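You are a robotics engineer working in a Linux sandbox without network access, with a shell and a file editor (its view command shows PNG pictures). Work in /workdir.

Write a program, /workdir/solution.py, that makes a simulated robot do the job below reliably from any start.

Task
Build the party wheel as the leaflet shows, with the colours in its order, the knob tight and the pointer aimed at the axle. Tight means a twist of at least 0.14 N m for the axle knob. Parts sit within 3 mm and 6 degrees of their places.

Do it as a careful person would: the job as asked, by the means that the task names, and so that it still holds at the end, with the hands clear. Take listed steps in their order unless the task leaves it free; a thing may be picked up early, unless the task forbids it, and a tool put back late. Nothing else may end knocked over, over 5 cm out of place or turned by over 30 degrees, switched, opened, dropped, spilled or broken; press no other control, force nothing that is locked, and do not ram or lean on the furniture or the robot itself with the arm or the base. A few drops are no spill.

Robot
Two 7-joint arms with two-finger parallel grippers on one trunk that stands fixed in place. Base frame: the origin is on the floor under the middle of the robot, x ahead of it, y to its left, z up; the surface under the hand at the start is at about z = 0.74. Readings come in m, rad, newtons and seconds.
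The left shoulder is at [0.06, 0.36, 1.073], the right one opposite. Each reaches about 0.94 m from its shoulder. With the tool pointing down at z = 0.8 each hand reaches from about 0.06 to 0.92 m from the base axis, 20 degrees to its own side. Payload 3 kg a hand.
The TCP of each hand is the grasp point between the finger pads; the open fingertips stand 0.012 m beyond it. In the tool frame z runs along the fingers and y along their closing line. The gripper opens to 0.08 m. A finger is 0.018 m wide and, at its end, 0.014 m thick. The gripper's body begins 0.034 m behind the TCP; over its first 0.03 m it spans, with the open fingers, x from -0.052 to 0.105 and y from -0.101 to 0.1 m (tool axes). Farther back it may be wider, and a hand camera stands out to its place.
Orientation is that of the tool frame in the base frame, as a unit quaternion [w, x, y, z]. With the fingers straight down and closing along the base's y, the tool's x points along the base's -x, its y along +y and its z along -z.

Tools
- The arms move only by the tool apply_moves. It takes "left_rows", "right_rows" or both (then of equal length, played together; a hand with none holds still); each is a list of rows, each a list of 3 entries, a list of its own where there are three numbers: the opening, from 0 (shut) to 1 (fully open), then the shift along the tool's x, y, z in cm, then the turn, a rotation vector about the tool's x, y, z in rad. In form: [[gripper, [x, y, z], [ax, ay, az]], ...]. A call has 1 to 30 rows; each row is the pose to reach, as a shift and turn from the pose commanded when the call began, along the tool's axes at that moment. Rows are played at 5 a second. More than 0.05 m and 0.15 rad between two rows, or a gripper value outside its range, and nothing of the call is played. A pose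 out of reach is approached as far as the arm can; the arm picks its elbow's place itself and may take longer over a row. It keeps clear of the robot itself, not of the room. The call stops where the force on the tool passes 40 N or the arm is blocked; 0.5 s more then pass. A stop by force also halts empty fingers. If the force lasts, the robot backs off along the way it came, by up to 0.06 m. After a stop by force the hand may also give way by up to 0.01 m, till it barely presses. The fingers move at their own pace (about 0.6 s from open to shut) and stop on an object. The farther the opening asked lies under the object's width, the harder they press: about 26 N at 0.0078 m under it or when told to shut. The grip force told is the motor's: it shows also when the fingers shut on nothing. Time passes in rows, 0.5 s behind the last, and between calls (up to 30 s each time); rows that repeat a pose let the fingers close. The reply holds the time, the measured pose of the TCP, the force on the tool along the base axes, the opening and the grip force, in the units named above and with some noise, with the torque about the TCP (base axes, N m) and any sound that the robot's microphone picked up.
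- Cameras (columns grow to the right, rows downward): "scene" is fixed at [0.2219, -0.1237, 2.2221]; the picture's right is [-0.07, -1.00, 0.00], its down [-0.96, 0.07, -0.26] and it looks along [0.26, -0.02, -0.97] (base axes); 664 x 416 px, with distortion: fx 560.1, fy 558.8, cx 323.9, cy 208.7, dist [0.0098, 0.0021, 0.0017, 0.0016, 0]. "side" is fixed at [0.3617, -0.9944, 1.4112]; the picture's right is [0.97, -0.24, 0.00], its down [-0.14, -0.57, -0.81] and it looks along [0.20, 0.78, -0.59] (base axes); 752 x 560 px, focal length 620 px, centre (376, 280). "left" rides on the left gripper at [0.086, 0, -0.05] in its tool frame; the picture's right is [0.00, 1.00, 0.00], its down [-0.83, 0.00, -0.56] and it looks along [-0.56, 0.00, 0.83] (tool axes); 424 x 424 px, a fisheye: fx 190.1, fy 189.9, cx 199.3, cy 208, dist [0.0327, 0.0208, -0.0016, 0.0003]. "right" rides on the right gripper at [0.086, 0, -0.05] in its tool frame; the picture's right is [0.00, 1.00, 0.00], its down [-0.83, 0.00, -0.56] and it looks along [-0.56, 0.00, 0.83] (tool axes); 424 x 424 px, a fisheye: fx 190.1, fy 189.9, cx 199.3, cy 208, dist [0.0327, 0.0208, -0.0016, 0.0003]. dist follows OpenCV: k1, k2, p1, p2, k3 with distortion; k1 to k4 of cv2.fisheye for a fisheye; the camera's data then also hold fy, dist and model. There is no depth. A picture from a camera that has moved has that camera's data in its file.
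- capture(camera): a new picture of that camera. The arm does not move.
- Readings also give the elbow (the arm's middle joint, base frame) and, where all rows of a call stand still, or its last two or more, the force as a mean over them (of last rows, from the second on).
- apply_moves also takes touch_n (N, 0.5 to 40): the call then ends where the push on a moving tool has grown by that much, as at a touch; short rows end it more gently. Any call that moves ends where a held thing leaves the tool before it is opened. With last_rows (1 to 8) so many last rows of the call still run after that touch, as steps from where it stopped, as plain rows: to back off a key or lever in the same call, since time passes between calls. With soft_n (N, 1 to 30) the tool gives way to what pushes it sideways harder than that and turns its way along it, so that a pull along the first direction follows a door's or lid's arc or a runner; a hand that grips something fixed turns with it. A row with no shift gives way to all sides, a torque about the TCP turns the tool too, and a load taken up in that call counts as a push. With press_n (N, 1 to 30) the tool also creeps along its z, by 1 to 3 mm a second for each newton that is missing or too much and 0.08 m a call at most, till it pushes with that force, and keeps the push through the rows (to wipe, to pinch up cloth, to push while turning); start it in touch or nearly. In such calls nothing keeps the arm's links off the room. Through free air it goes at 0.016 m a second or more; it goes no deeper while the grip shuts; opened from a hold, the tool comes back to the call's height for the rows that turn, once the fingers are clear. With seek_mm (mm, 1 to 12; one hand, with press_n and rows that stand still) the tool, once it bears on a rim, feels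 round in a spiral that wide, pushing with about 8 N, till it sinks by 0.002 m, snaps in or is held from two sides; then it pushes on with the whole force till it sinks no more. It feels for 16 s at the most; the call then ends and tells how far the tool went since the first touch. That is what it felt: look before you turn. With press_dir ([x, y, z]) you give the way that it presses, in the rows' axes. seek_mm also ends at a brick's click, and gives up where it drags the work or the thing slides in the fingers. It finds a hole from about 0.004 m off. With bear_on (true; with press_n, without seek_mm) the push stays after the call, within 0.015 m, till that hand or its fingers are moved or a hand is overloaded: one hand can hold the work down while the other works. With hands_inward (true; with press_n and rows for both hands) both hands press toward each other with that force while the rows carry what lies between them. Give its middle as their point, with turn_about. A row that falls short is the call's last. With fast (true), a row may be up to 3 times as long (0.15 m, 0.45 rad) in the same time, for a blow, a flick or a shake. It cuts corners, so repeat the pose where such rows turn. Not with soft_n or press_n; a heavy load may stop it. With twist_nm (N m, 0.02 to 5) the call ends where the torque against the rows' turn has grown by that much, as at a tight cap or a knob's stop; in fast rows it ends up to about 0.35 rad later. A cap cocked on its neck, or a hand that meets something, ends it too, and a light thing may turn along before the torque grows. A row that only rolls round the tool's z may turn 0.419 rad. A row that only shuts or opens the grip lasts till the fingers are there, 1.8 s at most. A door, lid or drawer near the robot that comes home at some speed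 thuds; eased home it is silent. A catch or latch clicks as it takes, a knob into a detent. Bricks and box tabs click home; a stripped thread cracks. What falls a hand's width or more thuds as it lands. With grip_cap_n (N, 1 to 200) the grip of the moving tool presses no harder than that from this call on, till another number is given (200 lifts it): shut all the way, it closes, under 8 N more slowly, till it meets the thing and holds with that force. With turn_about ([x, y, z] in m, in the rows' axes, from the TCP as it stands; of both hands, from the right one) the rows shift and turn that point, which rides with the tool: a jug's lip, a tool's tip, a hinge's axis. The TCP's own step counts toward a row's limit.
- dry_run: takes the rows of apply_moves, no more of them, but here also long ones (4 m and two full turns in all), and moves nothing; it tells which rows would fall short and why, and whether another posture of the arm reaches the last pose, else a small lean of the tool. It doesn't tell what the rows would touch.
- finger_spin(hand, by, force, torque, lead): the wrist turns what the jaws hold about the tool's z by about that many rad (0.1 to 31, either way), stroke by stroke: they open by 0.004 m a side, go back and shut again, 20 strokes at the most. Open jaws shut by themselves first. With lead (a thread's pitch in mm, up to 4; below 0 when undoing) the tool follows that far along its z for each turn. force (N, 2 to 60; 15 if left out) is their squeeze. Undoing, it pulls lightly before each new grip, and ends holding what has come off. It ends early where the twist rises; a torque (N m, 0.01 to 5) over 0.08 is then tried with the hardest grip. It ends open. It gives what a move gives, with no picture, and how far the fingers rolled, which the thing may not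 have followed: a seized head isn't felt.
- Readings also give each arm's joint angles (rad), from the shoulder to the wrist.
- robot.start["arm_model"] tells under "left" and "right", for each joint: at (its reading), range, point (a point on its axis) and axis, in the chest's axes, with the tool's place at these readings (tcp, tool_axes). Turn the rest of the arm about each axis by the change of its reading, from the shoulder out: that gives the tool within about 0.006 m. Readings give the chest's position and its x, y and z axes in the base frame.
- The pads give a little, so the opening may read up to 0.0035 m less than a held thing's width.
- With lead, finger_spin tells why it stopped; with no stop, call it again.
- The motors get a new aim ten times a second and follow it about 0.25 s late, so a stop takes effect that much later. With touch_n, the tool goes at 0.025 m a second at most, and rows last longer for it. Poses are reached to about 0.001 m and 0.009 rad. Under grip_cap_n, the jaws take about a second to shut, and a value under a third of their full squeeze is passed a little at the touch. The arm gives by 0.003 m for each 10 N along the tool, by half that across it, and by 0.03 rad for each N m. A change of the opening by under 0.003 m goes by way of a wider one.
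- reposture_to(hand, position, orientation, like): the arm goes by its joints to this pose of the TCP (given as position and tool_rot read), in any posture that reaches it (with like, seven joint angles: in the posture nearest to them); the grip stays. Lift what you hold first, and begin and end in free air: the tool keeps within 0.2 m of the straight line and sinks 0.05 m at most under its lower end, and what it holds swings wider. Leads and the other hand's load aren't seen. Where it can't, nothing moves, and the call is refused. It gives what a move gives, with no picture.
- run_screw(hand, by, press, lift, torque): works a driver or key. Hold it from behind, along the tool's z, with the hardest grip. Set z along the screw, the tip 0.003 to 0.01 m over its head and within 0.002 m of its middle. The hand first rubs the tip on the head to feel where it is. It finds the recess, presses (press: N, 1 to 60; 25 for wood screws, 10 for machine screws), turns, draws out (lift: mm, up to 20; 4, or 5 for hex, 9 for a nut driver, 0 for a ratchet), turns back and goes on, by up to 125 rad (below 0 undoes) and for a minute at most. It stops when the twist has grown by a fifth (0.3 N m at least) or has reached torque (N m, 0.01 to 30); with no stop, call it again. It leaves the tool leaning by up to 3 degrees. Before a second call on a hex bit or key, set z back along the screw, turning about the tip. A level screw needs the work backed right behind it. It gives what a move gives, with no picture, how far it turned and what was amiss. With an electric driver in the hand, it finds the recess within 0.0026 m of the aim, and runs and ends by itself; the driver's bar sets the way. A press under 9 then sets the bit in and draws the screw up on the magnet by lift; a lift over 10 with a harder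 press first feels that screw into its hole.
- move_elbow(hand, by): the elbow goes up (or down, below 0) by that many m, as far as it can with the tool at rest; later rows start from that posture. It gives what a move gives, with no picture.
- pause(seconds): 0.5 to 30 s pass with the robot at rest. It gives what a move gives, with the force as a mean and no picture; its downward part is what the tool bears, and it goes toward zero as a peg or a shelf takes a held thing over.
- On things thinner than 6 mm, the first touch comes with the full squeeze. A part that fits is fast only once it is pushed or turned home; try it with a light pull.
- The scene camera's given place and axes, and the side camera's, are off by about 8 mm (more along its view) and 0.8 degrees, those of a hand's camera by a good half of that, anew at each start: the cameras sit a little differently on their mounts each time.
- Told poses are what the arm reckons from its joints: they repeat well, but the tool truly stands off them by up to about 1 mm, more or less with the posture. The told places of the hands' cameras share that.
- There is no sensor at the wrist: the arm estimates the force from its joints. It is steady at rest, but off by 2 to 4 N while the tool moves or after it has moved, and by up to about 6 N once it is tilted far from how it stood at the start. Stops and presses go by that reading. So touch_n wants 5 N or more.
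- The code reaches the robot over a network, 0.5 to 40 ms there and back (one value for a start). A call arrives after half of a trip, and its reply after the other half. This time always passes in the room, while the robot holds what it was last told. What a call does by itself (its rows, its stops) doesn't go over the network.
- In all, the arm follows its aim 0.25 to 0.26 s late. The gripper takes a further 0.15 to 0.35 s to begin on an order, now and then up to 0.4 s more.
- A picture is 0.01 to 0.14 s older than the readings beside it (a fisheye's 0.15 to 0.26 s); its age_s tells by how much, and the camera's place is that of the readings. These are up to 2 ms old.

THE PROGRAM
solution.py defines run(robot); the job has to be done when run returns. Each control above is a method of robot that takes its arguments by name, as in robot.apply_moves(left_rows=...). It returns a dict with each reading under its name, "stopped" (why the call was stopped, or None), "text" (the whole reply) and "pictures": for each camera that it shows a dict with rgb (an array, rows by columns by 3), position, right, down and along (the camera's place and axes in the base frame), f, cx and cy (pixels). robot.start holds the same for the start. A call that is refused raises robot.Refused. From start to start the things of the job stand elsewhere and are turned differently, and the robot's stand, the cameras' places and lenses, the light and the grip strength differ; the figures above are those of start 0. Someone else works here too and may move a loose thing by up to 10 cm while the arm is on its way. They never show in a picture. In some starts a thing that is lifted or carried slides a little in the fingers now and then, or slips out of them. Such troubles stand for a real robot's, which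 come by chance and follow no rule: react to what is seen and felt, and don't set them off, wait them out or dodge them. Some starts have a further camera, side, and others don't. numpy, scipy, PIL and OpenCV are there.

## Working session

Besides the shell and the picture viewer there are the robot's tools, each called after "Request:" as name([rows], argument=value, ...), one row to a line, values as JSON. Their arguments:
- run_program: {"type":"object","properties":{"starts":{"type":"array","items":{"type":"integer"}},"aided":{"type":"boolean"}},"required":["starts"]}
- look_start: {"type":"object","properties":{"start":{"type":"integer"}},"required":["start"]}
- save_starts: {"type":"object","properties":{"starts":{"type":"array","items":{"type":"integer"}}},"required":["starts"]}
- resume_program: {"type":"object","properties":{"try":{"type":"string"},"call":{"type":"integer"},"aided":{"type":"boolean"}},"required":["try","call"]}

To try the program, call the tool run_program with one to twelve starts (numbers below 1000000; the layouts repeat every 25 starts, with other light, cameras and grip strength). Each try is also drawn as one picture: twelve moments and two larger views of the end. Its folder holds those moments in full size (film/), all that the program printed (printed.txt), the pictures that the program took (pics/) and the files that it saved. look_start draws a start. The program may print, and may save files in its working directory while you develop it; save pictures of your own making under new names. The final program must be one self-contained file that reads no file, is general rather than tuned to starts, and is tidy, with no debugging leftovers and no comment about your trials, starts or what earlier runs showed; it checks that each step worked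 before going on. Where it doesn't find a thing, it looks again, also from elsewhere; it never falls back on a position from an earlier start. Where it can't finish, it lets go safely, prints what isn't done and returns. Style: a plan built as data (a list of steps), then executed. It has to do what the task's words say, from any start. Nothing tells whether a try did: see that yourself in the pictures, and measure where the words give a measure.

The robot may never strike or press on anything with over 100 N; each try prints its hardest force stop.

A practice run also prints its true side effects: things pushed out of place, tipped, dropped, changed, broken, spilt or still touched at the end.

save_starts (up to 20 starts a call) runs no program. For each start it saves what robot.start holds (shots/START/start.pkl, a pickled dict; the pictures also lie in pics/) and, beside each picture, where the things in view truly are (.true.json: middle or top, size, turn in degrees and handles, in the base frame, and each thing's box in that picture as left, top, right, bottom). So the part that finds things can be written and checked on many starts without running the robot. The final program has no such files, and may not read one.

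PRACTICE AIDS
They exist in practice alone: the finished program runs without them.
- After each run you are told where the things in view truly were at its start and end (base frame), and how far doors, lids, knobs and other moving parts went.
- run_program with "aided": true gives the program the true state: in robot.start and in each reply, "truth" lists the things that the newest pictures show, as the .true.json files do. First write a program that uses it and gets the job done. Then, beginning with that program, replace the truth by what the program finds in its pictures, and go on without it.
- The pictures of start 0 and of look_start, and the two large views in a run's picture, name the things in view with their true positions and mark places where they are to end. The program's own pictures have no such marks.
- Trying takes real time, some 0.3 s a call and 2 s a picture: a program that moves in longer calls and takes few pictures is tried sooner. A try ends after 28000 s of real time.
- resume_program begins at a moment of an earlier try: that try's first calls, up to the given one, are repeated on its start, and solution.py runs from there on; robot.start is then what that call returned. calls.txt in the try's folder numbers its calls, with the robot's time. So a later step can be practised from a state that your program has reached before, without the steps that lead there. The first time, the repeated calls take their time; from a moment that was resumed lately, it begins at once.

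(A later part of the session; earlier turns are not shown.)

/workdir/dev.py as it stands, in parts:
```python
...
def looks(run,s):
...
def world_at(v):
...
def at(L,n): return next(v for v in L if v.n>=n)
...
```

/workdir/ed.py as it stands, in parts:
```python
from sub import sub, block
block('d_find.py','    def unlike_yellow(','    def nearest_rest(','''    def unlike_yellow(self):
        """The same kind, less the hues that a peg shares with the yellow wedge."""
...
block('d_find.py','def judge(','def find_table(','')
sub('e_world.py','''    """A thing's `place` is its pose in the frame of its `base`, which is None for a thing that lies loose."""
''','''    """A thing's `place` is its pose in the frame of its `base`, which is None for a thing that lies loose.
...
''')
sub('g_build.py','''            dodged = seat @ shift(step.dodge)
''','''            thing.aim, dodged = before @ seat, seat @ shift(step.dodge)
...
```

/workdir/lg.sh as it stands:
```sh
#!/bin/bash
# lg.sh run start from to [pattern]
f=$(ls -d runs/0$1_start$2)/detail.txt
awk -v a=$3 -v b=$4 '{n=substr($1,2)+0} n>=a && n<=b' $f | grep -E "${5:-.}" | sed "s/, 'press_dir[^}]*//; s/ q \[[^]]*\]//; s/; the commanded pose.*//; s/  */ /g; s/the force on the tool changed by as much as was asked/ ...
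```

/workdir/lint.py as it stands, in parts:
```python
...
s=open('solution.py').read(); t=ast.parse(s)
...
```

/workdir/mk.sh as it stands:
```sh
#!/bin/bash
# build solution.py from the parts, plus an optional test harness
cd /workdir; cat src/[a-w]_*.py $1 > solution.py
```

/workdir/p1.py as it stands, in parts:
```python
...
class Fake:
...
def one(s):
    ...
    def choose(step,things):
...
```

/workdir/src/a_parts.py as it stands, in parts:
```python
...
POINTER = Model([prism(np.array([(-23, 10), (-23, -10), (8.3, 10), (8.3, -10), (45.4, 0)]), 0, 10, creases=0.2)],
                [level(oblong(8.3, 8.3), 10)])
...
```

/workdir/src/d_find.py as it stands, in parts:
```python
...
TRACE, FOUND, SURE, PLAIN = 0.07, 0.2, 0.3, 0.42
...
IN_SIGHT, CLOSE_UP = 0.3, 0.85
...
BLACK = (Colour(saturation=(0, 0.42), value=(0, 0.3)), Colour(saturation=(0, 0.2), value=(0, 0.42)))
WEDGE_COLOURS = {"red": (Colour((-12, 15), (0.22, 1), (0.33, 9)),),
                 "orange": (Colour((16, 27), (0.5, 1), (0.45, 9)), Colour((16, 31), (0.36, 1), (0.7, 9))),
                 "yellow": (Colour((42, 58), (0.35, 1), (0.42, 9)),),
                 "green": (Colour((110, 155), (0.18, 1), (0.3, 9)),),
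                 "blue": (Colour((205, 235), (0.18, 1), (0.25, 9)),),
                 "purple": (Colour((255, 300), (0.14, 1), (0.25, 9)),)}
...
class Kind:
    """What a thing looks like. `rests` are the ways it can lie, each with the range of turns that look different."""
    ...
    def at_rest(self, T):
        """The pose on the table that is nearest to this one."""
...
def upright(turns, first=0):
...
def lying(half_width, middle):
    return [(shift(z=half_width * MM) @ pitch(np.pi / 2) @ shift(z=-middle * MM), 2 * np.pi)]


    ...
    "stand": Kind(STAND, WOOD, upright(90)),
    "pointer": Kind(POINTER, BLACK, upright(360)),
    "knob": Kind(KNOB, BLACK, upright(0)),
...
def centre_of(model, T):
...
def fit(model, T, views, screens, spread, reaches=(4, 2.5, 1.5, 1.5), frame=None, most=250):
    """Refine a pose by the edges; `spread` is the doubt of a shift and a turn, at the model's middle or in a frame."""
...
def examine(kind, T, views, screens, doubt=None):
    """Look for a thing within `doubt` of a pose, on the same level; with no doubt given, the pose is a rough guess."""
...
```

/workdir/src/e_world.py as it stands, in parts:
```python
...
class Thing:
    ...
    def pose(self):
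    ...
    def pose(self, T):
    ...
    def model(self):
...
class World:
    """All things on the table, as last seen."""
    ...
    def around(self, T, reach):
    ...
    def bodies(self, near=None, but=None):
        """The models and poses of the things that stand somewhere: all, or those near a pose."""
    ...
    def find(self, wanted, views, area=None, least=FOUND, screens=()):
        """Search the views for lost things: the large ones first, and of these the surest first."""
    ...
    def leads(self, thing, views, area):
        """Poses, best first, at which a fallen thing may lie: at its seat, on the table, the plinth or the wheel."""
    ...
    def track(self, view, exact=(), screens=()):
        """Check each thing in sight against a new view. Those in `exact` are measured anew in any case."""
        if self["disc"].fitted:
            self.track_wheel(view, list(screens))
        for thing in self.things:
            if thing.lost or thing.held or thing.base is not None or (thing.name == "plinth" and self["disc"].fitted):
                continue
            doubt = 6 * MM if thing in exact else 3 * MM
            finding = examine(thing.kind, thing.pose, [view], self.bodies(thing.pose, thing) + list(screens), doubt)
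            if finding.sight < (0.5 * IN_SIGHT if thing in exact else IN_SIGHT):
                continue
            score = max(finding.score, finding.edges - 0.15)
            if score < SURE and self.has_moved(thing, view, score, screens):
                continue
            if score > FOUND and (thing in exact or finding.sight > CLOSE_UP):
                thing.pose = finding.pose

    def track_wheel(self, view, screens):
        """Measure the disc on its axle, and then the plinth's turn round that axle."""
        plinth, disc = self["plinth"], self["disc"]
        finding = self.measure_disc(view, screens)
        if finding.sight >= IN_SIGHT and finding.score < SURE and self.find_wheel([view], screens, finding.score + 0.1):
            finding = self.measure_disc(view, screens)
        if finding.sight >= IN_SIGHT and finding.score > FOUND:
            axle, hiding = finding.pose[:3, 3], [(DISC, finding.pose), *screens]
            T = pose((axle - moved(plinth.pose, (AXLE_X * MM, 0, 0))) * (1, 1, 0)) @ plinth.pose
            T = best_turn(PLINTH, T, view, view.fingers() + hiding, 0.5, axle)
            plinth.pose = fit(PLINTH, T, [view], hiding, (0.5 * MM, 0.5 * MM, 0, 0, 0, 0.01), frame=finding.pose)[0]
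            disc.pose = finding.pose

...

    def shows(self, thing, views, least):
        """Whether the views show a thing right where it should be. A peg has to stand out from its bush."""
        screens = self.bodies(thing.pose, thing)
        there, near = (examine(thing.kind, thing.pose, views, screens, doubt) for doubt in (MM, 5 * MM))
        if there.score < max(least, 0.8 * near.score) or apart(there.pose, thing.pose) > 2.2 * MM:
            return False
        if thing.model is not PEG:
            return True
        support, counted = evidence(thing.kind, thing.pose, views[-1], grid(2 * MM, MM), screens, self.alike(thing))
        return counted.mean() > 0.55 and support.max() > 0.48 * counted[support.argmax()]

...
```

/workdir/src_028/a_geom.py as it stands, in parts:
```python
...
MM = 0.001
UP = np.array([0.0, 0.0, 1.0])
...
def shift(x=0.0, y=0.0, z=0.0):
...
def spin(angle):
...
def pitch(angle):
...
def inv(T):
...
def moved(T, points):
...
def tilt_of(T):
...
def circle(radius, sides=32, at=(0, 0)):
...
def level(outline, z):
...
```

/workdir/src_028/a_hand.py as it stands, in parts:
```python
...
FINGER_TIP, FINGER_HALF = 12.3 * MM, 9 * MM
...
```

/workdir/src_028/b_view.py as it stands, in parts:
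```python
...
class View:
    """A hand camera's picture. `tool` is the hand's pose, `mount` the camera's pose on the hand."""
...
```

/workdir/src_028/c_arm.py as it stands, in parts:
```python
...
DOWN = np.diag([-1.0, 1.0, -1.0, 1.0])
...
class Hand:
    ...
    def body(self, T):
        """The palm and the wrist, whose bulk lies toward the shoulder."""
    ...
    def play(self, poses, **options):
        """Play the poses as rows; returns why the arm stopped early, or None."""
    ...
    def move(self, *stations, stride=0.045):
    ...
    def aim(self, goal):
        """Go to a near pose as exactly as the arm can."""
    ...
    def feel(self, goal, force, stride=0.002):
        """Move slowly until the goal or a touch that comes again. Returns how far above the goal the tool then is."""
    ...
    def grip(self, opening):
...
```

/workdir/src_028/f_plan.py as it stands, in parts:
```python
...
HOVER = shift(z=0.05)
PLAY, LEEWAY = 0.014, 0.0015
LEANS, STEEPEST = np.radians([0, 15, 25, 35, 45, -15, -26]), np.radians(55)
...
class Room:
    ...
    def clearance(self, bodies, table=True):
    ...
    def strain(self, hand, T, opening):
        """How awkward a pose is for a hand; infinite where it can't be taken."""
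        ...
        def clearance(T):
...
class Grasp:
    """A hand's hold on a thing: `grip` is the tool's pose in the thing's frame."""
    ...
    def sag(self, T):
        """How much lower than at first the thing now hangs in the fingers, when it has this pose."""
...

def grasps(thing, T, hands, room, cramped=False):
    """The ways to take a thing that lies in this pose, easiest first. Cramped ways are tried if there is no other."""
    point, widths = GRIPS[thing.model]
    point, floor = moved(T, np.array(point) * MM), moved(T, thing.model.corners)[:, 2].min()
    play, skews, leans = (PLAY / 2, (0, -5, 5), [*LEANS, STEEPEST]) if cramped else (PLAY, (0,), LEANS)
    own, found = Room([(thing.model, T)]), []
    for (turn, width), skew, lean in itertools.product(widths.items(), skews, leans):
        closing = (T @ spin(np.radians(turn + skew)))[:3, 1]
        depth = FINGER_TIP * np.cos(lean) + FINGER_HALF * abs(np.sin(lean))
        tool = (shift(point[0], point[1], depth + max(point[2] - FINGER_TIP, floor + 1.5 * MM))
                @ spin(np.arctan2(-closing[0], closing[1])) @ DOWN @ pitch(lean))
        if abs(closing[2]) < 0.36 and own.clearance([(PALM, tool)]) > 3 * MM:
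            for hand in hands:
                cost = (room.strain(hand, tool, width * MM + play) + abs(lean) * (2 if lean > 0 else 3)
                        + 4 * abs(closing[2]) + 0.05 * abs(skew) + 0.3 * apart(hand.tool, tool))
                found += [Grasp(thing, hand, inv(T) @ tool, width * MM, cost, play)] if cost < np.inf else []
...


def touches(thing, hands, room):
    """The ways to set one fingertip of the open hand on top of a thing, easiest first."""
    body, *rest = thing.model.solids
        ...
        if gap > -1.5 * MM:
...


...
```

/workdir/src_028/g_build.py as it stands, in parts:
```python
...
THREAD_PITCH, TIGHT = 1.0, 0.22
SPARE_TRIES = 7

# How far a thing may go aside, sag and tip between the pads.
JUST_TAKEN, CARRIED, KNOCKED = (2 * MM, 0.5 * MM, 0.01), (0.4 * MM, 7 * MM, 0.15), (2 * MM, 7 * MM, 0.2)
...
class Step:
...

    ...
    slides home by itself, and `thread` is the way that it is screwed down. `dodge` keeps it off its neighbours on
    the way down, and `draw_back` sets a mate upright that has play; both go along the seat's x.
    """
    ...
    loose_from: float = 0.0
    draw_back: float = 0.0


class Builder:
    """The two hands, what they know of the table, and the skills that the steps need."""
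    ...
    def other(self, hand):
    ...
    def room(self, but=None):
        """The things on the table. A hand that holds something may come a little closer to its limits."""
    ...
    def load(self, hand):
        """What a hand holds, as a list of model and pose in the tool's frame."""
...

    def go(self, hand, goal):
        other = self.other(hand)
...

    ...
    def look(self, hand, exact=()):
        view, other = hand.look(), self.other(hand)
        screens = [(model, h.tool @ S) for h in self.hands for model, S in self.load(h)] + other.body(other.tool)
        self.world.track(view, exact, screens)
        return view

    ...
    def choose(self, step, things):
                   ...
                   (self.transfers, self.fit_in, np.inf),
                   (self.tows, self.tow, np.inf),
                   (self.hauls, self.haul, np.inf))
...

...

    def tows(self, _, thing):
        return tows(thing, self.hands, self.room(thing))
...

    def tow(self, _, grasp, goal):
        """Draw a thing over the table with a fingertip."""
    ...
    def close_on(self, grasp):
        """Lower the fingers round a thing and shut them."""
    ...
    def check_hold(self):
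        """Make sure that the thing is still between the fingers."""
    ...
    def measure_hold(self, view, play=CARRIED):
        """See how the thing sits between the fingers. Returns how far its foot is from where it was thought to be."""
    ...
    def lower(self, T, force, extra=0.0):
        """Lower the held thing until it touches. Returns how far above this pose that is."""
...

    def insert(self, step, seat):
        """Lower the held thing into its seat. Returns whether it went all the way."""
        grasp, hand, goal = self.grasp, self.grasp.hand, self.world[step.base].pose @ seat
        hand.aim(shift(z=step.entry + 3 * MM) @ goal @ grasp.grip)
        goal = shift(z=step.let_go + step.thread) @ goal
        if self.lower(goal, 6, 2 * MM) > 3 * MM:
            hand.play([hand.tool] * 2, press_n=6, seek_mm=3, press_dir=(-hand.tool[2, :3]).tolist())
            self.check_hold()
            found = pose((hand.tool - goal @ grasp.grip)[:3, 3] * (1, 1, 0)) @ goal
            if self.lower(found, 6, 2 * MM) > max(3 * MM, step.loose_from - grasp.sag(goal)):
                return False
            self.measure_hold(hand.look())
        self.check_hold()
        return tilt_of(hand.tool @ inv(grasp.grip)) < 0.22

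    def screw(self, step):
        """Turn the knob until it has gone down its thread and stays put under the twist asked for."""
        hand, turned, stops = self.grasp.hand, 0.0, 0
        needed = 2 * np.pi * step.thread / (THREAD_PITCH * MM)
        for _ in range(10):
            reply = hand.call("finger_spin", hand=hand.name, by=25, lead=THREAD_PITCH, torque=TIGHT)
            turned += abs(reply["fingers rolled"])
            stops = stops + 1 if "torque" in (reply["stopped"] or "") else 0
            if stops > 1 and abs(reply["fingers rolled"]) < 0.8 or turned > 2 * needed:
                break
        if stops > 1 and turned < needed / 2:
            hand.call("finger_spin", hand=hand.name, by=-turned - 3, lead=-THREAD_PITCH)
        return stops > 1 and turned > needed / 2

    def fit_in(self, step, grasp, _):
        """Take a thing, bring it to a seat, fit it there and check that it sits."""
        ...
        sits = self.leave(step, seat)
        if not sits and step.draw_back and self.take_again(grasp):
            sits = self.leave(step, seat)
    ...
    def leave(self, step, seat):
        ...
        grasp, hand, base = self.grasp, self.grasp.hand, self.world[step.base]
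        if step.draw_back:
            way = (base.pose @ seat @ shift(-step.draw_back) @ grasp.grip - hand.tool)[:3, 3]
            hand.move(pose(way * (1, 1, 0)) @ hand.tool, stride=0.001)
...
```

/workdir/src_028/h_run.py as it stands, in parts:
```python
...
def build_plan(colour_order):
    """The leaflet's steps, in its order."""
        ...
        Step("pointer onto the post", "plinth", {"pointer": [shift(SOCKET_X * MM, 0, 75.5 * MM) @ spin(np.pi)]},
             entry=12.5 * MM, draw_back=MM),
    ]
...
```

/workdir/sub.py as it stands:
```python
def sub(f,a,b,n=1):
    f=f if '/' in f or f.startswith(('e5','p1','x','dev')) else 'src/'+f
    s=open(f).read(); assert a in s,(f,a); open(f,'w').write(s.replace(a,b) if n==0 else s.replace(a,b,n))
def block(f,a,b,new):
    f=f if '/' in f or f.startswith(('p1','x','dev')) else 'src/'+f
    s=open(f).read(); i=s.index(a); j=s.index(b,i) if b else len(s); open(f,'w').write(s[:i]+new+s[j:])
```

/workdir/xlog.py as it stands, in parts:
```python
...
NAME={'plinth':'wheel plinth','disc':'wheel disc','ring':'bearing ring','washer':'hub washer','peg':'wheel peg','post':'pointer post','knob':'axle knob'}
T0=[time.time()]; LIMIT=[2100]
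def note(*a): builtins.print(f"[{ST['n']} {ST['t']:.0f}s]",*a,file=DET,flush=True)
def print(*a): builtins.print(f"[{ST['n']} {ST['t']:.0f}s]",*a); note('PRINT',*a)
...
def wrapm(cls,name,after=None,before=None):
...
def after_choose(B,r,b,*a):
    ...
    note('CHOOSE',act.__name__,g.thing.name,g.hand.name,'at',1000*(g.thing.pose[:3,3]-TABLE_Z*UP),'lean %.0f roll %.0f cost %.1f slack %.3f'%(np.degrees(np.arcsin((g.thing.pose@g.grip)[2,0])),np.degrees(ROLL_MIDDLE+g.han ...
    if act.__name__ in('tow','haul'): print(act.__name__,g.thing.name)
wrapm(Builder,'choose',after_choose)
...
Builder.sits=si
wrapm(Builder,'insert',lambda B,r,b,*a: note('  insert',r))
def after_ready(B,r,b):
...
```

```bash
cd /workdir && python - <<'E'
from sub import sub, block
# pointer on its edge
sub('d_find.py','return [(shift(z=half_width * MM) @ pitch(np.pi / 2) @ shift(z=-middle * MM), 2 * np.pi)]',
 'return [(shift(z=half_width * MM) @ pitch(np.pi / 2) @ shift(z=-middle * MM) @ spin(np.pi / 2), 2 * np.pi)]')
sub('d_find.py','Kind(POINTER, BLACK, upright(360))','Kind(POINTER, BLACK, upright(360) + lying(10, 5))')
sub('f_plan.py','def grasps(thing, T, hands, room, cramped=False):','''def tool_pose(tips, closing, lean):
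    """The tool's pose with the fingers down to the level of a point, closing along a direction."""
    depth = FINGER_TIP * np.cos(lean) + FINGER_HALF * abs(np.sin(lean))
    return pose(tips + depth * UP) @ spin(np.arctan2(-closing[0], closing[1])) @ DOWN @ pitch(lean)


def grasps(thing, T, hands, room, cramped=False):''')
block('f_plan.py','        depth = FINGER_TIP * np.cos(lean) + FINGER_HALF * abs(np.sin(lean))\n        tool = (shift(point','        if abs(closing[2]) < 0.36',
'''        tool = tool_pose(np.r_[point[:2], max(point[2] - FINGER_TIP, floor + 1.5 * MM)], closing, lean)
''')
sub('f_plan.py','def touches(thing, hands, room):','''def topples(thing, hands, room):
    """(cost, grasp, goal) for pushing the pointer over with one finger's inner side, if it stands on its edge."""
    T, found = thing.pose, []
    if thing.model is not POINTER or tilt_of(T) < 1.2:
        return found
    for side, facing, lean, hand in itertools.product((1, -1), (1, -1), LEANS, hands):
        tool = tool_pose(moved(T, (0, 0, 5 * MM)) + 4 * MM * UP, facing * T[:3, 2], lean)
        way = pose(0.03 * side * T[:3, 2] * (1, 1, 0))
        cost = sum(room.strain(hand, S, 0.04) for S in (tool, way @ tool)) + abs(lean)
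        if cost < np.inf and room.clearance([(thing.model, way @ T)], table=False) > 0:
            found.append((cost, Grasp(thing, hand, inv(T) @ tool, 0.04 - PLAY, cost), way @ T))
    return sorted(found, key=lambda topple: topple[0])


def touches(thing, hands, room):''')
sub('g_build.py','''                   (self.tows, self.tow, np.inf),''','''                   (self.topples, self.topple, np.inf),
                   (self.tows, self.tow, np.inf),''')
sub('g_build.py','''    def tows(self, _, thing):''','''    def topples(self, _, thing):
        return topples(thing, self.hands, self.room(thing))

    def tows(self, _, thing):''')
sub('g_build.py','''    def tow(self, _, grasp, goal):''','''    def topple(self, _, grasp, goal):
        """Lay a thing flat that stands on its edge."""
        thing, hand, tool = grasp.thing, grasp.hand, grasp.thing.pose @ grasp.grip
        if hand.feel(tool, 10, 0.005) < 2.5 * MM:
            hand.feel(goal @ grasp.grip, 10)
        self.failures.append(tool)
        thing.lost = True
        hand.move(HOVER @ hand.tool, stride=0.017)

    def tow(self, _, grasp, goal):''')
# partial views of the disc
block('e_world.py','''        if self["disc"].fitted:
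            self.track_wheel''','''            score = max(finding.score, finding.edges - 0.15)''','''        needed = {thing: 0.5 * IN_SIGHT if thing in exact else IN_SIGHT for thing in self.things}
        if self["disc"].fitted:
            self.track_wheel(view, list(screens), needed[self["disc"]])
        for thing in self.things:
            if thing.lost or thing.held or thing.base is not None or (thing.name == "plinth" and self["disc"].fitted):
                continue
            doubt = 6 * MM if thing in exact else 3 * MM
            finding = examine(thing.kind, thing.pose, [view], self.bodies(thing.pose, thing) + list(screens), doubt)
            if finding.sight < needed[thing]:
                continue
''')
sub('e_world.py','def track_wheel(self, view, screens):','def track_wheel(self, view, screens, needed):')
sub('e_world.py','if finding.sight >= IN_SIGHT and finding.score > FOUND:','if finding.sight >= needed and finding.score > (FOUND if finding.sight >= IN_SIGHT else SURE):')
sub('e_world.py','''    def shows(self, thing, views, least):''','''    def stray(self, thing, view, screens):
        """How far aside the top of a thing shows that stands in a socket with play."""
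        T, top = thing.pose, thing.model.corners[:, 2].max() * UP
        seen = fit(thing.model, T, [view], self.bodies(T, thing) + screens, (0.5 * MM, 0.5 * MM, 0, 0.015, 0.015, 0),
                   (3, 2, 1.5, 1.5), frame=T @ shift(z=14 * MM))[0]
        return (moved(seen, top) - moved(T, top)) * (1, 1, 0)

    def shows(self, thing, views, least):''')
# probing
sub('g_build.py','''SPARE_TRIES = 7
''','''SPARE_TRIES = 7
PROBES = level(np.r_[[(0, 0)], circle(MM, 6)], 0)
''')
sub('g_build.py','''the way down, and `draw_back` sets a mate upright that has play; both go along the seat's x.''','''the way down, along the seat's x. `wobbly` names a mate that has play in its own socket.''')
sub('g_build.py','    draw_back: float = 0.0','    wobbly: str = None')
block('g_build.py','    def insert(self, step, seat):','    def screw(self, step):','''    def insert(self, step, seat):
        """Lower the held thing into its seat. Returns whether it went all the way."""
        grasp, hand, T = self.grasp, self.grasp.hand, self.world[step.base].pose @ seat
        if step.wobbly:
            stray = self.world.stray(self.world[step.wobbly], hand.look(), self.loads())
            home = any(self.go_down(step, pose(stray + probe) @ T) for probe in PROBES)
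        else:
            home = self.go_down(step, T) or self.feel_round(step, T)
        return home and tilt_of(hand.tool @ inv(grasp.grip)) < 0.22

    def go_down(self, step, T):
        """Go straight down to a seat's pose from just above the mate. Returns whether that went all the way."""
        self.grasp.hand.aim(shift(z=step.entry + 3 * MM) @ T @ self.grasp.grip)
        short = self.lower(shift(z=step.let_go + step.thread) @ T, 6, 2 * MM)
        self.check_hold()
        return short <= 3 * MM

    def feel_round(self, step, T):
        """Let a thing that bears on its mate's rim feel its way in. Returns whether it went all the way."""
        grasp, hand, goal = self.grasp, self.grasp.hand, shift(z=step.let_go + step.thread) @ T
        hand.play([hand.tool] * 2, press_n=6, seek_mm=3, press_dir=(-hand.tool[2, :3]).tolist())
        self.check_hold()
        found = pose((hand.tool - goal @ grasp.grip)[:3, 3] * (1, 1, 0)) @ goal
        if self.lower(found, 6, 2 * MM) > max(3 * MM, step.loose_from - grasp.sag(goal)):
            return False
        self.check_hold()
        self.measure_hold(hand.look())
        return True

''')
sub('g_build.py','if not sits and step.draw_back and','if not sits and step.wobbly and')
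sub('g_build.py','''        if step.draw_back:
            way = (base.pose @ seat @ shift(-step.draw_back) @ grasp.grip - hand.tool)[:3, 3]''','''        if step.wobbly:
            way = (base.pose @ seat @ shift(-MM) @ grasp.grip - hand.tool)[:3, 3]''')
sub('h_run.py','draw_back=MM','wobbly="post"')
sub('g_build.py','''    def go(self, hand, goal):''','''    def loads(self):
        """What the hands hold, as a list of model and pose."""
        return [(model, hand.tool @ S) for hand in self.hands for model, S in self.load(hand)]

    def go(self, hand, goal):''')
sub('g_build.py','''        screens = [(model, h.tool @ S) for h in self.hands for model, S in self.load(h)] + other.body(other.tool)
        self.world.track(view, exact, screens)''','''        self.world.track(view, exact, self.loads() + other.body(other.tool))''')
sub('xlog.py',"wrapm(Builder,'insert',","wrapm(World,'stray',lambda W,r,b,*a: note('  stray',1000*r))\nwrapm(Builder,'go_down',lambda B,r,b,s,T: (note('  down',r,1000*(B.grasp.hand.tool-T@B.grasp.grip)[:3,3]), s.wobbly and print('probe',r,1000*(B.grasp.hand.tool-T@B.grasp.grip)[:2,3])))\nwrapm(Builder,'insert',")
sub('xlog.py',"in('tow','haul')","in('tow','haul','topple')")
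sub('xlog.py',"LIMIT=[2100]","LIMIT=[2700]")
E
./mk.sh && python lint.py; cat mkres.py xa.py xdrop.py; cat > q28.py <<'E'
from dev import *
import time
L=looks(28,217)
for ns in ([369],[372],[379],[379,381,383],[385,387,389],[392],[401],[404]):
    V=[at(L,n) for n in ns]; W=world_at(V[-1]); t=W['pointer']; t.lost=True; t0=time.time()
    W.find([t],V,W.around(t.pose,0.22),PLAIN); r=examine(t.kind,t.pose,V,W.bodies(t.pose,t),3*MM)
    print(ns,t.lost,1000*centre_of(t.model,t.pose),round(np.degrees(tilt_of(t.pose))),'%.2f'%r.score,np.allclose(t.pose,t.kind.at_rest(t.pose),atol=.002),'%.1fs'%(time.time()-t0))
    if ns==[379,381,383]: print([(1000*centre_of(t.model,T),round(np.degrees(tilt_of(T)))) for T in W.leads(t,V,W.around(t.pose,0.22))])
E
OMP_NUM_THREADS=1 python q28.py
```

```text
unused ['numpy', '__getitem__']
undefined set()
"""mkres.py run start n [harness]: build a solution that goes on from look n of an earlier try"""
import sys,pickle,base64,re,subprocess,glob,ast
run,s,n=map(int,sys.argv[1:4]); d=f'runs/{run:03d}_start{s}'
L=pickle.load(open(d+'/looks.pkl','rb')); p=next(p for p in L if p['n']>=n); n=p['n']
det=open(d+'/detail.txt').read(); order=ast.literal_eval(re.search(r"ready (\[[^]]*\])",det).group(1))
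S=pickle.load(open('shots/12/start.pkl','rb'))
st=dict(world=p['world'],table=p['table'],mounts={q['cam']:q['mount'] for q in L},order=order,arm=S['arm_model'],n=n)
calls=[l.split() for l in open(d+'/calls.txt') if l[0].isdigit()]
if run<=22: call=[c for c in calls if c[-1]!='dry_run'][n-1]
else: call=[c for c in calls if int(c[0])==n][0]
st['n']=int(call[0]); print(d,call)
open('xtmp.py','w').write(open('xlog.py').read()+f'''
import base64
RES=pickle.loads(base64.b64decode({base64.b64encode(pickle.dumps(st))!r}))
def get_ready(B):
    W=B.world; W.table=RES['table']; ST['n']=RES['n']; note('ready',RES['order'])
    for h in B.hands: h.mount=RES['mounts'][h.name]; h.opening=min(h.width,FULL_WIDTH)
    for order in (None,'plinth','stand','disc'):
        for t,(name,T,lost,held,fitted,base) in zip(W.things,RES['world']):
            if T is not None and base==order: t.settle(T,W[base] if base else None); t.lost,t.held,t.fitted=lost,held,fitted
    return RES['order']
Builder.get_ready=get_ready
_run2=run
def run(robot):
    robot.start.setdefault('arm_model',RES['arm']); _run2(robot)
'''+''.join(open(f).read() for f in sys.argv[4:]))
subprocess.run(['./mk.sh','xtmp.py'])
DROPS={}; STOP='nothing'; LIMIT[0]=240
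_leave=Builder.leave; ONCE=[1]
def leave(B,step,seat):
    if ONCE: ONCE.pop(); step=replace(step,draw_back=-3.3*MM)
    return _leave(B,step,seat)
Builder.leave=leave

SPARE_TRIES=40
_bring=Builder.bring
def bring(B,step):
    g=B.grasp; h=g.hand; name=g.thing.name.split()[-1]
    if DROPS.get(name):
        r,a=DROPS[name].pop(0); W=B.world
        seats,base=B.seats(step,g.thing); seat=base.pose@seats[B.goals(step,g.thing).ranked(g)[0][1]]
        at=W['plinth'].pose@shift(AXLE_X*MM)@spin(np.radians(a))@shift(r*MM)
        T=seat.copy(); T[:3,3]=[*at[:2,3],CARRY_HEIGHT]
        B.travel(h,T@g.grip); h.grip(g.opening+0.01); h.grip(0); print('DROP',g.thing.name,r,a)
        B.check_hold()
    return _bring(B,step)
Builder.bring=bring
_co=Builder.carry_out
def co(B,step):
    if step.title.startswith(STOP): raise Trouble('end of test')
    _co(B,step)
Builder.carry_out=co
[369] False [ 672.444 -260.263  750.   ] 90 0.73 True 1.9s
[372] False [ 672.746 -259.747  750.   ] 90 0.74 True 2.0s
[379] False [ 672.408 -261.163  750.   ] 90 0.69 True 1.9s
[379, 381, 383] False [ 672.104 -261.     750.   ] 90 0.67 True 4.2s
[(array([ 672.128, -261.001,  749.75 ]), 90), (array([ 672.128, -261.001,  749.75 ]), 90), (array([ 579.459, -104.607,  786.927]), 90), (array([ 669.237, -257.026,  764.75 ]), 0), (array([625.72 , -57.135, 794.25 ]), 90)]
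[385, 387, 389] False [ 672.716 -260.977  750.   ] 90 0.69 True 6.0s
[392] False [ 673.001 -260.667  750.   ] 90 0.67 True 2.0s
[401] False [ 647.748 -194.736  745.   ] 0 0.61 True 2.8s
[404] False [ 647.856 -194.454  745.   ] 0 0.70 True 2.9s
```

```bash
cd /workdir && cat > q29.py <<'E'
from dev import *
import sys,time
for f in sorted(glob.glob('runs/02[2-8]_start*/looks.pkl'))[int(sys.argv[1])::2]:
    P=pickle.load(open(f,'rb')); M={p['cam']:p['mount'] for p in P}
    if P[0]['n']>5: continue
    V=[View(p,p['width'],M[p['cam']]) for p in P[:10]]; ref=P[10]['world']
    W=World(); W.table=P[10]['table']; t0=time.time(); W.find(W.things,V); bad=[]
    for t in W.things:
        c=[r for r in ref if r[0]==t.name and r[1] is not None]
        if t.lost or not c: bad.append((t.name,'lost',t.lost,len(c))); continue
        d=min(np.linalg.norm(centre_of(t.model,t.pose)-centre_of(t.model,r[1])) for r in c)
        if d>0.004 or tilt_of(t.pose)>0.1: bad.append((t.name,round(1000*d,1),round(tilt_of(t.pose),2)))
    print(f[5:17],'%.0fs'%(time.time()-t0),bad,flush=True)
E
(OMP_NUM_THREADS=1 python q29.py 0 > /tmp/a.txt 2>&1 & OMP_NUM_THREADS=1 python q29.py 1 > /tmp/b.txt 2>&1; wait); cat /tmp/a.txt /tmp/b.txt; sed -n 1,40p p1.py; grep -n "^36[5-9] \|^37[0-2] " runs/028_start217/calls.txt
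```

```text
022_start153 35s []
022_start162 36s [('peg', 'lost', True, 5)]
022_start171 36s []
Traceback (most recent call last):
  File "/workdir/q29.py", line 5, in <module>
    if P[0]['n']>5: continue
       ~^^^
IndexError: list index out of range
022_start159 40s []
022_start168 34s [('peg', np.float64(0.0), 1.57)]
022_start173 36s []
027_start204 31s []
027_start207 32s []
027_start214 31s []
028_start216 32s []
028_start219 31s []
028_start222 25s []
"""planner test with a kinematic stand-in"""
from dev import *
import sys
ST=pickle.load(open('shots/0/start.pkl','rb'))
import builtins
def print(*a,**k):
    builtins.print(*a,**k)
import dev; dev.SEEN=set()
def once(x):
    if x not in dev.SEEN: dev.SEEN.add(x); builtins.print('   !',x)
dev.print=once
class Fake:
    class Refused(Exception): pass
    def __init__(s):
        s.start={k:v for k,v in ST.items() if k!='pictures'}; s.r=dict(s.start); s.t=0; s.B=None; s.notes=[]
    def T(s,n):
        w,x,y,z=s.r[n+'_tool_rot']; return pose(s.r[n+'_position'],Rotation.from_quat([x,y,z,w]).as_rotvec())
    def apply_moves(s,left_rows=None,right_rows=None,**k):
        for n,rows in (('left',left_rows),('right',right_rows)):
            if rows:
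                T0=s.T(n); last=np.eye(4)
                for g,p,a in rows:
                    S=pose(np.array(p)/100,a); d=inv(last)@S; last=S
                    if np.linalg.norm(d[:3,3])>0.0501 or np.linalg.norm(turn_of(d))>0.1501: raise s.Refused(f'row too long {d[:3,3]} {turn_of(d)}')
                T=T0@S; x,y,z,w=Rotation.from_matrix(T[:3,:3]).as_quat(); s.r[n+'_position']=T[:3,3].tolist(); s.r[n+'_tool_rot']=[w,x,y,z]
                s.r[n+'_width']=g*0.08 if g>0 else s.w; s.t+=0.5+0.2*len(rows)
        return dict(s.r,stopped=None,time=s.t)
    def dry_run(s,**k): return dict(text='every row is in reach')
def layout(s,f='found.pkl'):
    W=World(); rows=[r for r in pickle.load(open(f,'rb')) if r[0]==s]
    for t,r in zip(W.things,rows):
        if r[5] is not None: t.settle(r[5])
    if apart(W['post'].pose,W['stand'].pose)<.003: W['post'].settle(W['post'].pose,W['stand'])
    return W
def one(s):
    R=Fake(); B=Builder(R); B.world=layout(s); t0=time.process_time(); out=[]
    B.look=lambda *a,**k: None; B.measure_hold=lambda *a: 0; B.sits=lambda *a: True; B.screw=lambda st: True
    def fl(T):
        for t in B.world.things: t.lost=False
    B.find_lost=fl
365:365 792.1 s apply_moves
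366:366 795.7 s apply_moves
367:367 797.1 s apply_moves
368:368 798.2 s apply_moves
369:369 798.6 s capture
370:370 799.8 s dry_run
371:371 801.6 s apply_moves
372:372 802.0 s capture
```

```bash
cd /workdir && cat > q30.py <<'E'
src=open('p1.py').read(); exec(src[:src.index('def one(s)')])
L=looks(28,217); v=at(L,372); W=world_at(v); t=W['pointer']; t.lost=True; W.find([t],[v],W.around(t.pose,.2),PLAIN)
R=Fake(); B=Builder(R); B.world=W; step=build_plan(list(WEDGE_COLOURS))[-1]; T0=t.pose
for dx,dy,a in [(0,0,0),(0,0,1),(0.15,-.2,2),(0.2,-.3,.5),(-.25,-.1,.3),(0.1,.5,1.3)]:
    t.pose=shift(dx,dy)@pose(T0[:3,3])@spin(a)@pose(-T0[:3,3])@T0; t0=time.time()
    try:
        act,g,goal=B.choose(step,[t]); tool=t.pose@g.grip
        print(act.__name__,g.hand.name,1000*t.pose[:3,3],1000*tool[:3,3],tool[:3,1],t.pose[:3,2],1000*(goal-t.pose)[:3,3],g.opening,'%.1fs'%(time.time()-t0))
    except Trouble as e: print(e); t.lost=False
E
OMP_NUM_THREADS=1 python q30.py; cat > xb.py <<'E'
LIMIT[0]=900
E
python mkres.py 28 217 369 xb.py; python -c "
import pickle; L=pickle.load(open('runs/028_start217/looks.pkl','rb')); p=[p for p in L if p['n']==369][0]; print([w for w in p['world'] if w[0]=='pointer'])"
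```

```text
topple right [ 665.769 -259.271  750.   ] [ 669.099 -263.002  766.3  ] [-0.666  0.746  0.   ] [ 0.666 -0.746  0.   ] [ 19.975 -22.383   0.   ] 0.04 0.3s
topple right [ 665.769 -259.271  750.   ] [ 670.707 -258.485  766.3  ] [-0.988 -0.157 -0.   ] [0.988 0.157 0.   ] [-29.627  -4.715   0.   ] 0.04 0.3s
topple right [ 815.769 -459.271  750.   ] [ 817.776 -454.692  766.3  ] [0.401 0.916 0.   ] [0.401 0.916 0.   ] [-12.041 -27.478   0.   ] 0.04 0.2s
tow right [ 865.769 -559.271  750.   ] [ 840.795 -521.197  775.001] [-0.707  0.707 -0.   ] [ 0.942 -0.336  0.   ] [-34.442  83.149   0.   ] 0.08 1.5s
topple right [ 415.769 -359.271  750.   ] [ 420.052 -361.851  766.3  ] [-0.857  0.516  0.   ] [ 0.857 -0.516  0.   ] [-25.697  15.481   0.   ] 0.04 0.2s
topple left [765.769 240.729 750.   ] [770.255 242.939 766.3  ] [0.897 0.442 0.   ] [0.897 0.442 0.   ] [-26.911 -13.259   0.   ] 0.04 0.2s
runs/028_start217 ['369', '798.6', 's', 'capture']
[('pointer', array([[ 8.85152432e-01, -4.65272496e-01, -5.16490315e-03,
         5.85300071e-01],
       [ 4.65281215e-01,  8.85162737e-01,  5.66068071e-04,
        -1.71678519e-01],
       [ 4.30840390e-03, -2.90418894e-03,  9.99986502e-01,
         8.43413737e-01],
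       [ 0.00000000e+00,  0.00000000e+00,  0.00000000e+00,
         1.00000000e+00]]), True, False, False, None)]
```

Request:
resume_program(try="028_start217", call=369, aided=true)

```text
start 217: the program ran to its end; ended at 939 s after 74 calls; force stops 0; side effects: none; picture: runs/029_start217/film.png
truly, at the start (base frame, m): wheel plinth middle [0.584, -0.036, 0.78], turned -129.0 degrees; bearing ring middle [0.835, -0.101, 0.745], turned -120.0 degrees; wheel disc middle [0.534, 0.279, 0.758], turned 11.0 degrees; red wedge middle [0.72, -0.252, 0.751], turned -85.0 degrees; wheel peg middle [0.791, 0.248, 0.756], turned 34.0 degrees; yellow wedge middle [0.563, -0.242, 0.751], turned 159.0 degrees; wheel peg middle [0.713, 0.151, 0.756], turned 160.0 degrees; blue wedge middle [0.683, -0.542, 0.751], turned -82.0 degrees; wheel peg middle [0.79, 0.032, 0.756], turned 125.0 degrees; orange wedge middle [0.684, -0.413, 0.751], turned 16.0 degrees; wheel peg middle [0.746, 0.124, 0.756], turned 161.0 degrees; green wedge middle [0.569, -0.386, 0.751], turned 84.0 degrees; wheel peg middle [0.824, 0.052, 0.756], turned 149.0 degrees; purple wedge middle [0.44, -0.442, 0.751], turned -156.0 degrees; wheel peg middle [0.887, -0.071, 0.756], turned 14.0 degrees; hub washer middle [0.835, -0.019, 0.744], turned 85.0 degrees
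truly, at the end (base frame, m): wheel plinth middle [0.583, -0.036, 0.78], turned -129.0 degrees; bearing ring middle [0.602, -0.012, 0.763], turned 141.0 degrees; wheel disc middle [0.602, -0.012, 0.786], turned -7.0 degrees; red wedge middle [0.563, 0.018, 0.788], turned -127.0 degrees; wheel peg middle [0.658, 0.062, 0.793], turned -64.0 degrees; yellow wedge middle [0.557, -0.03, 0.788], turned -67.0 degrees; wheel peg middle [0.694, -0.023, 0.793], turned 164.0 degrees; blue wedge middle [0.596, -0.059, 0.788], turned -7.0 degrees; wheel peg middle [0.547, -0.085, 0.793], turned 162.0 degrees; orange wedge middle [0.64, -0.04, 0.788], turned 53.0 degrees; wheel peg middle [0.567, 0.073, 0.793], turned -132.0 degrees; green wedge middle [0.647, 0.008, 0.788], turned 113.0 degrees; wheel peg middle [0.638, -0.096, 0.793], turned -173.0 degrees; purple wedge middle [0.609, 0.037, 0.788], turned 173.0 degrees; wheel peg middle [0.511, 0.0, 0.793], turned -37.0 degrees; hub washer middle [0.603, -0.012, 0.808], turned -12.0 degrees
[371 800s] found pointer [ 665.2 -259.6   10. ] tilt 90 
[372 800s] topple pointer
[379 815s] found pointer [ 675.7 -271.3   10. ] tilt 90 
[380 815s] topple pointer
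[387 829s] found pointer [ 685.8 -282.8   10. ] tilt 90 
[388 829s] topple pointer
[395 844s] found pointer [ 698.2 -293.9   10. ] tilt 90 
[396 844s] topple pointer
[403 859s] found pointer [ 708.5 -305.5   10. ] tilt 90 
[404 859s] topple pointer
[411 875s] found pointer [ 718.8 -316.4   10. ] tilt 90 
[412 875s] topple pointer
[419 890s] found pointer [ 728.8 -327.3   10. ] tilt 90 
[420 890s] topple pointer
[427 906s] found pointer [ 739.9 -337.3   10. ] tilt 90 
[428 906s] topple pointer
[435 922s] found pointer [ 750.5 -347.6   10. ] tilt 90 
[436 922s] topple pointer
[441 935s] Stopped: the parts keep moving. Not done: pointer onto the post.
[443 939s] cpu 29
```

```bash
cd /workdir && python - <<'E'
from sub import sub, block
block('f_plan.py','def topples(thing','def touches(','''def topples(thing, hands, room):
    """(cost, grasp, goal) for pushing the pointer over with a rising finger, if it stands on its edge."""
    T, found = thing.pose, []
    if thing.model is not POINTER or tilt_of(T) < 1.2:
        return found
    for side, facing, lean, hand in itertools.product((1, -1), (1, -1), LEANS, hands):
        tool = tool_pose(moved(T, (0, 0, 5 * MM)), facing * T[:3, 2], lean)
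        way = pose(0.025 * side * T[:3, 2] + 0.014 * UP)
        cost = sum(room.strain(hand, S, 10 * MM + PLAY) for S in (tool, way @ tool)) + abs(lean)
        if cost < np.inf and room.clearance([(thing.model, way @ T)], table=False) > 0:
            found.append((cost, Grasp(thing, hand, inv(T) @ tool, 10 * MM, cost), way @ T))
    return sorted(found, key=lambda topple: topple[0])


''')
E
cat > xb.py <<'E'
LIMIT[0]=600
_st=World.stray
def stray(W,*a):
    r=_st(W,*a); return r+W['plinth'].pose[:3,:3]@np.array([1.2,-0.8,0])*MM
World.stray=stray
E
python mkres.py 28 217 369 xb.py
```

```text
runs/028_start217 ['369', '798.6', 's', 'capture']
```

Request:
resume_program(try="028_start217", call=369, aided=true)

```text
start 217: the program ran to its end; ended at 939 s after 74 calls; force stops 0; side effects: none; picture: runs/030_start217/film.png
truly, at the start (base frame, m): wheel plinth middle [0.584, -0.036, 0.78], turned -129.0 degrees; bearing ring middle [0.835, -0.101, 0.745], turned -120.0 degrees; wheel disc middle [0.534, 0.279, 0.758], turned 11.0 degrees; red wedge middle [0.72, -0.252, 0.751], turned -85.0 degrees; wheel peg middle [0.791, 0.248, 0.756], turned 34.0 degrees; yellow wedge middle [0.563, -0.242, 0.751], turned 159.0 degrees; wheel peg middle [0.713, 0.151, 0.756], turned 160.0 degrees; blue wedge middle [0.683, -0.542, 0.751], turned -82.0 degrees; wheel peg middle [0.79, 0.032, 0.756], turned 125.0 degrees; orange wedge middle [0.684, -0.413, 0.751], turned 16.0 degrees; wheel peg middle [0.746, 0.124, 0.756], turned 161.0 degrees; green wedge middle [0.569, -0.386, 0.751], turned 84.0 degrees; wheel peg middle [0.824, 0.052, 0.756], turned 149.0 degrees; purple wedge middle [0.44, -0.442, 0.751], turned -156.0 degrees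; wheel peg middle [0.887, -0.071, 0.756], turned 14.0 degrees; hub washer middle [0.835, -0.019, 0.744], turned 85.0 degrees
truly, at the end (base frame, m): wheel plinth middle [0.583, -0.036, 0.78], turned -129.0 degrees; wheel disc middle [0.602, -0.012, 0.786], turned -7.0 degrees; red wedge middle [0.563, 0.018, 0.788], turned -127.0 degrees; wheel peg middle [0.658, 0.062, 0.793], turned -64.0 degrees; yellow wedge middle [0.557, -0.03, 0.788], turned -67.0 degrees; wheel peg middle [0.694, -0.023, 0.793], turned 164.0 degrees; blue wedge middle [0.596, -0.059, 0.788], turned -7.0 degrees; wheel peg middle [0.547, -0.085, 0.793], turned 162.0 degrees; orange wedge middle [0.64, -0.04, 0.788], turned 53.0 degrees; wheel peg middle [0.567, 0.073, 0.793], turned -132.0 degrees; green wedge middle [0.647, 0.008, 0.788], turned 113.0 degrees; wheel peg middle [0.638, -0.096, 0.793], turned -173.0 degrees; purple wedge middle [0.609, 0.037, 0.788], turned 173.0 degrees; wheel peg middle [0.511, 0.0, 0.793], turned -37.0 degrees; hub washer middle [0.603, -0.012, 0.808], turned -12.0 degrees; pointer post middle [0.523, -0.111, 0.793], turned -129.0 degrees
[371 800s] found pointer [ 665.1 -259.9   10. ] tilt 90 
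[372 800s] topple pointer
[379 815s] found pointer [ 669.8 -264.7   10. ] tilt 90 
[380 815s] topple pointer
[387 830s] found pointer [ 675.7 -270.7   10. ] tilt 90 
[388 830s] topple pointer
[395 845s] found pointer [ 681.8 -277.    10. ] tilt 90 
[396 845s] topple pointer
[403 859s] found pointer [ 686.4 -281.6   10. ] tilt 90 
[404 859s] topple pointer
[411 876s] found pointer [ 690.2 -285.4   10. ] tilt 90 
[412 876s] topple pointer
[419 891s] found pointer [ 695.5 -290.4   10. ] tilt 90 
[420 891s] topple pointer
[427 906s] found pointer [ 701.4 -295.9   10. ] tilt 90 
[428 906s] topple pointer
[435 921s] found pointer [ 706.7 -301.    10. ] tilt 90 
[436 921s] topple pointer
[441 935s] Stopped: the parts keep moving. Not done: pointer onto the post.
[443 939s] cpu 31
```

```bash
cd /workdir && W=200 ./lg.sh 30 217 369 389; cat src/a_hand.py
```

```text
[369 0s] ready ['blue', 'orange', 'green', 'purple', 'red', 'yellow']
[370 800s] r 2 [ 556.9 -181.5 200.6] F [ 1.1 -1.2 2. ] w 79.8 
[371 800s] look right 
[371 800s] PRINT found pointer [ 665.1 -259.9 10. ] tilt 90 
[372 800s] CHOOSE topple pointer right at [ 665.1 -259.9 10. ] lean -0 roll 33 cost 0.0 slack 0.181 to [ 681.9 -278.4]
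[372 800s] PRINT topple pointer
[373 804s] r 6 [ 668.1 -264. 71.7] F [-2.4 1.2 1.5] w 24.3 
[374 804s] look right pointer s0.70 d0.5/-0.6 
[375 808s] r 10 {'touch_n': 10} [ 669. -263.5 22.4] F [-1.6 0.7 -0.7] w 24.3 
[376 812s] r 15 {'touch_n': 10} [ 685.3 -281.4 35.8] F [0.7 0.9 0.2] w 24.3 
[377 813s] r 4 [ 685.3 -281.6 86.2] F [ 1. 0. -0.2] w 24.3 
[378 815s] r 6 [ 635.6 -264.1 200. ] F [-0.6 1.9 1.8] w 80.0 
[379 815s] look right 
[379 815s] PRINT found pointer [ 669.8 -264.7 10. ] tilt 90 
[380 815s] CHOOSE topple pointer right at [ 669.8 -264.7 10. ] lean -0 roll 34 cost 0.0 slack 0.178 to [ 686.7 -283.1]
[380 815s] PRINT topple pointer
[381 820s] r 6 [ 672.9 -268.5 71.5] F [-0.2 0.3 2.8] w 24.0 
[382 820s] look right pointer s0.71 d0.7/-0.2 
[383 823s] r 10 {'touch_n': 10} [ 673.2 -267.7 23. ] F [-0.9 -1.1 1.3] w 24.0 
[384 827s] r 15 {'touch_n': 10} [ 689.8 -286.9 35.9] F [-0.7 1.4 0. ] w 24.0 
[385 828s] r 4 [ 690. -287. 85.7] F [-1.3 1.1 0.4] w 24.0 
[386 830s] r 6 [ 639.7 -268. 200.2] F [-0.3 0.2 0. ] w 80.0 
[387 830s] look right 
[387 830s] PRINT found pointer [ 675.7 -270.7 10. ] tilt 90 
[388 830s] CHOOSE topple pointer right at [ 675.7 -270.7 10. ] lean -0 roll 35 cost 0.0 slack 0.173 to [ 692.8 -288.9]
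[388 830s] PRINT topple pointer
[389 835s] r 6 [ 679.4 -274.5 72.3] F [-0.8 -0.4 -1. ] w 23.5 


# ---------------------------------------------------------------- the hand

def slab(side_view, half_depth, **kind):
    """A body of the hand from its (y, z) outline in the tool frame."""
    return Solid([(x, y, z) for x in (-half_depth, half_depth) for y, z in side_view], **kind)


NOMINAL_MOUNT = shift(0.086, 0, -0.0513) @ pitch(-0.5974) @ spin(np.pi / 2)
FINGER = Model([slab([(0, 9.2), (8.8, 9.2), (0, -6.3), (8.8, -6.3)], 8.75, creases=0),
                slab([(8.8, 9.2), (13.8, 9.2), (8.8, -6.3), (13.8, -6.3)], 8.75, creases=0),
                slab([(7.3, -6.3), (15, -6.3), (17.3, -22), (25.3, -22)], 8.75, creases=0),
                slab([(11.5, -22.5), (25.3, -22.5), (11.5, -33), (25.3, -33)], 8.75, weight=0)], spacing=0.6)
FINGER_TIP, FINGER_HALF = 12.3 * MM, 9 * MM
FINGER_BULK = Model([slab([(0, 12.3), (14.5, 12.3), (0, -7), (15, -7)], 9),
                     slab([(7, -7), (15, -7), (11, -34), (26, -22), (26, -34)], 10)], spacing=10)
PALM = Model([Solid(np.r_[level(oblong(40, 202), -34), level(oblong(66, 206), -100)]),
              prism(oblong(33, 100, (-36, 0)), -100, -45),
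              Solid(np.r_[level(oblong(38, 40, (87, 0)), -42), level(oblong(38, 40, (87, 0)), -85),
                          level(oblong(10, 16, (30, 0)), -105)]),
              prism(oblong(100, 206), -150, -100)], spacing=10)
WRIST = Model([prism(np.r_[circle(62, 8), circle(55, 8, (88, 0))], -275, -145)], spacing=15)


def finger_poses(width):
    return [np.diag([1, side, 1, 1.0]) @ shift(y=width / 2) for side in (1, -1)]
```

```bash
cd /workdir && python - <<'E'
from sub import sub, block
block('f_plan.py','def topples(thing','def touches(','''def topples(thing, hands, room):
    """(cost, grasp, goal) for tilting the pointer past its balance, if it stands on its edge."""
    T, middle, found = thing.pose, moved(thing.pose, (0, 0, 5 * MM)), []
    if thing.model is not POINTER or tilt_of(T) < 1.2:
        return found
    for tilt, facing, lean, hand in itertools.product((0.68, -0.68), (1, -1), LEANS, hands):
        tool = tool_pose(middle, facing * T[:3, 2], lean)
        way = pose(middle + 0.026 * UP, tilt * T[:3, 0]) @ pose(-middle)
        cost = sum(room.strain(hand, S, 10 * MM + PLAY) for S in (tool, way @ tool)) + abs(lean)
        found += [(cost, Grasp(thing, hand, inv(T) @ tool, 10 * MM, cost), way @ T)] if cost < np.inf else []
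    return sorted(found, key=lambda topple: topple[0])


''')
block('g_build.py','    def topple(self, _, grasp, goal):','    def tow(self, _, grasp, goal):','''    def topple(self, _, grasp, goal):
        """Take a thing that stands on its edge, tilt it just over the table and let it fall flat."""
        thing, hand, tilted = grasp.thing, grasp.hand, goal @ grasp.grip
        self.close_on(grasp)
        thing.lost = True
        hand.move(HOVER @ hand.tool, HOVER @ tilted, tilted, stride=0.017)
        hand.grip(grasp.opening)
        hand.move(HOVER @ hand.tool, stride=0.017)

''')
E
OMP_NUM_THREADS=1 python q30.py; sed -i 's/^LIMIT\[0\]=600/LIMIT[0]=420/' xb.py; python mkres.py 28 217 369 xb.py
```

```text
topple right [ 665.769 -259.271  750.   ] [ 669.099 -263.002  762.3  ] [-0.666  0.746  0.   ] [ 0.666 -0.746  0.   ] [ 0.74  -0.83  29.144] 0.024 0.2s
topple right [ 665.769 -259.271  750.   ] [ 670.707 -258.485  762.3  ] [-0.988 -0.157 -0.   ] [0.988 0.157 0.   ] [ 1.098  0.175 29.144] 0.024 0.2s
topple right [ 815.769 -459.271  750.   ] [ 817.776 -454.692  762.3  ] [0.401 0.916 0.   ] [0.401 0.916 0.   ] [ 0.446  1.019 22.856] 0.024 0.2s
tow right [ 865.769 -559.271  750.   ] [ 840.795 -521.197  775.001] [-0.707  0.707 -0.   ] [ 0.942 -0.336  0.   ] [-34.442  83.149   0.   ] 0.08 1.2s
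topple right [ 415.769 -359.271  750.   ] [ 420.052 -361.851  762.3  ] [-0.857  0.516  0.   ] [ 0.857 -0.516  0.   ] [ 0.953 -0.574 29.144] 0.024 0.2s
topple left [765.769 240.729 750.   ] [770.255 242.939 762.3  ] [0.897 0.442 0.   ] [0.897 0.442 0.   ] [ 0.998  0.492 22.856] 0.024 0.2s
runs/028_start217 ['369', '798.6', 's', 'capture']
```

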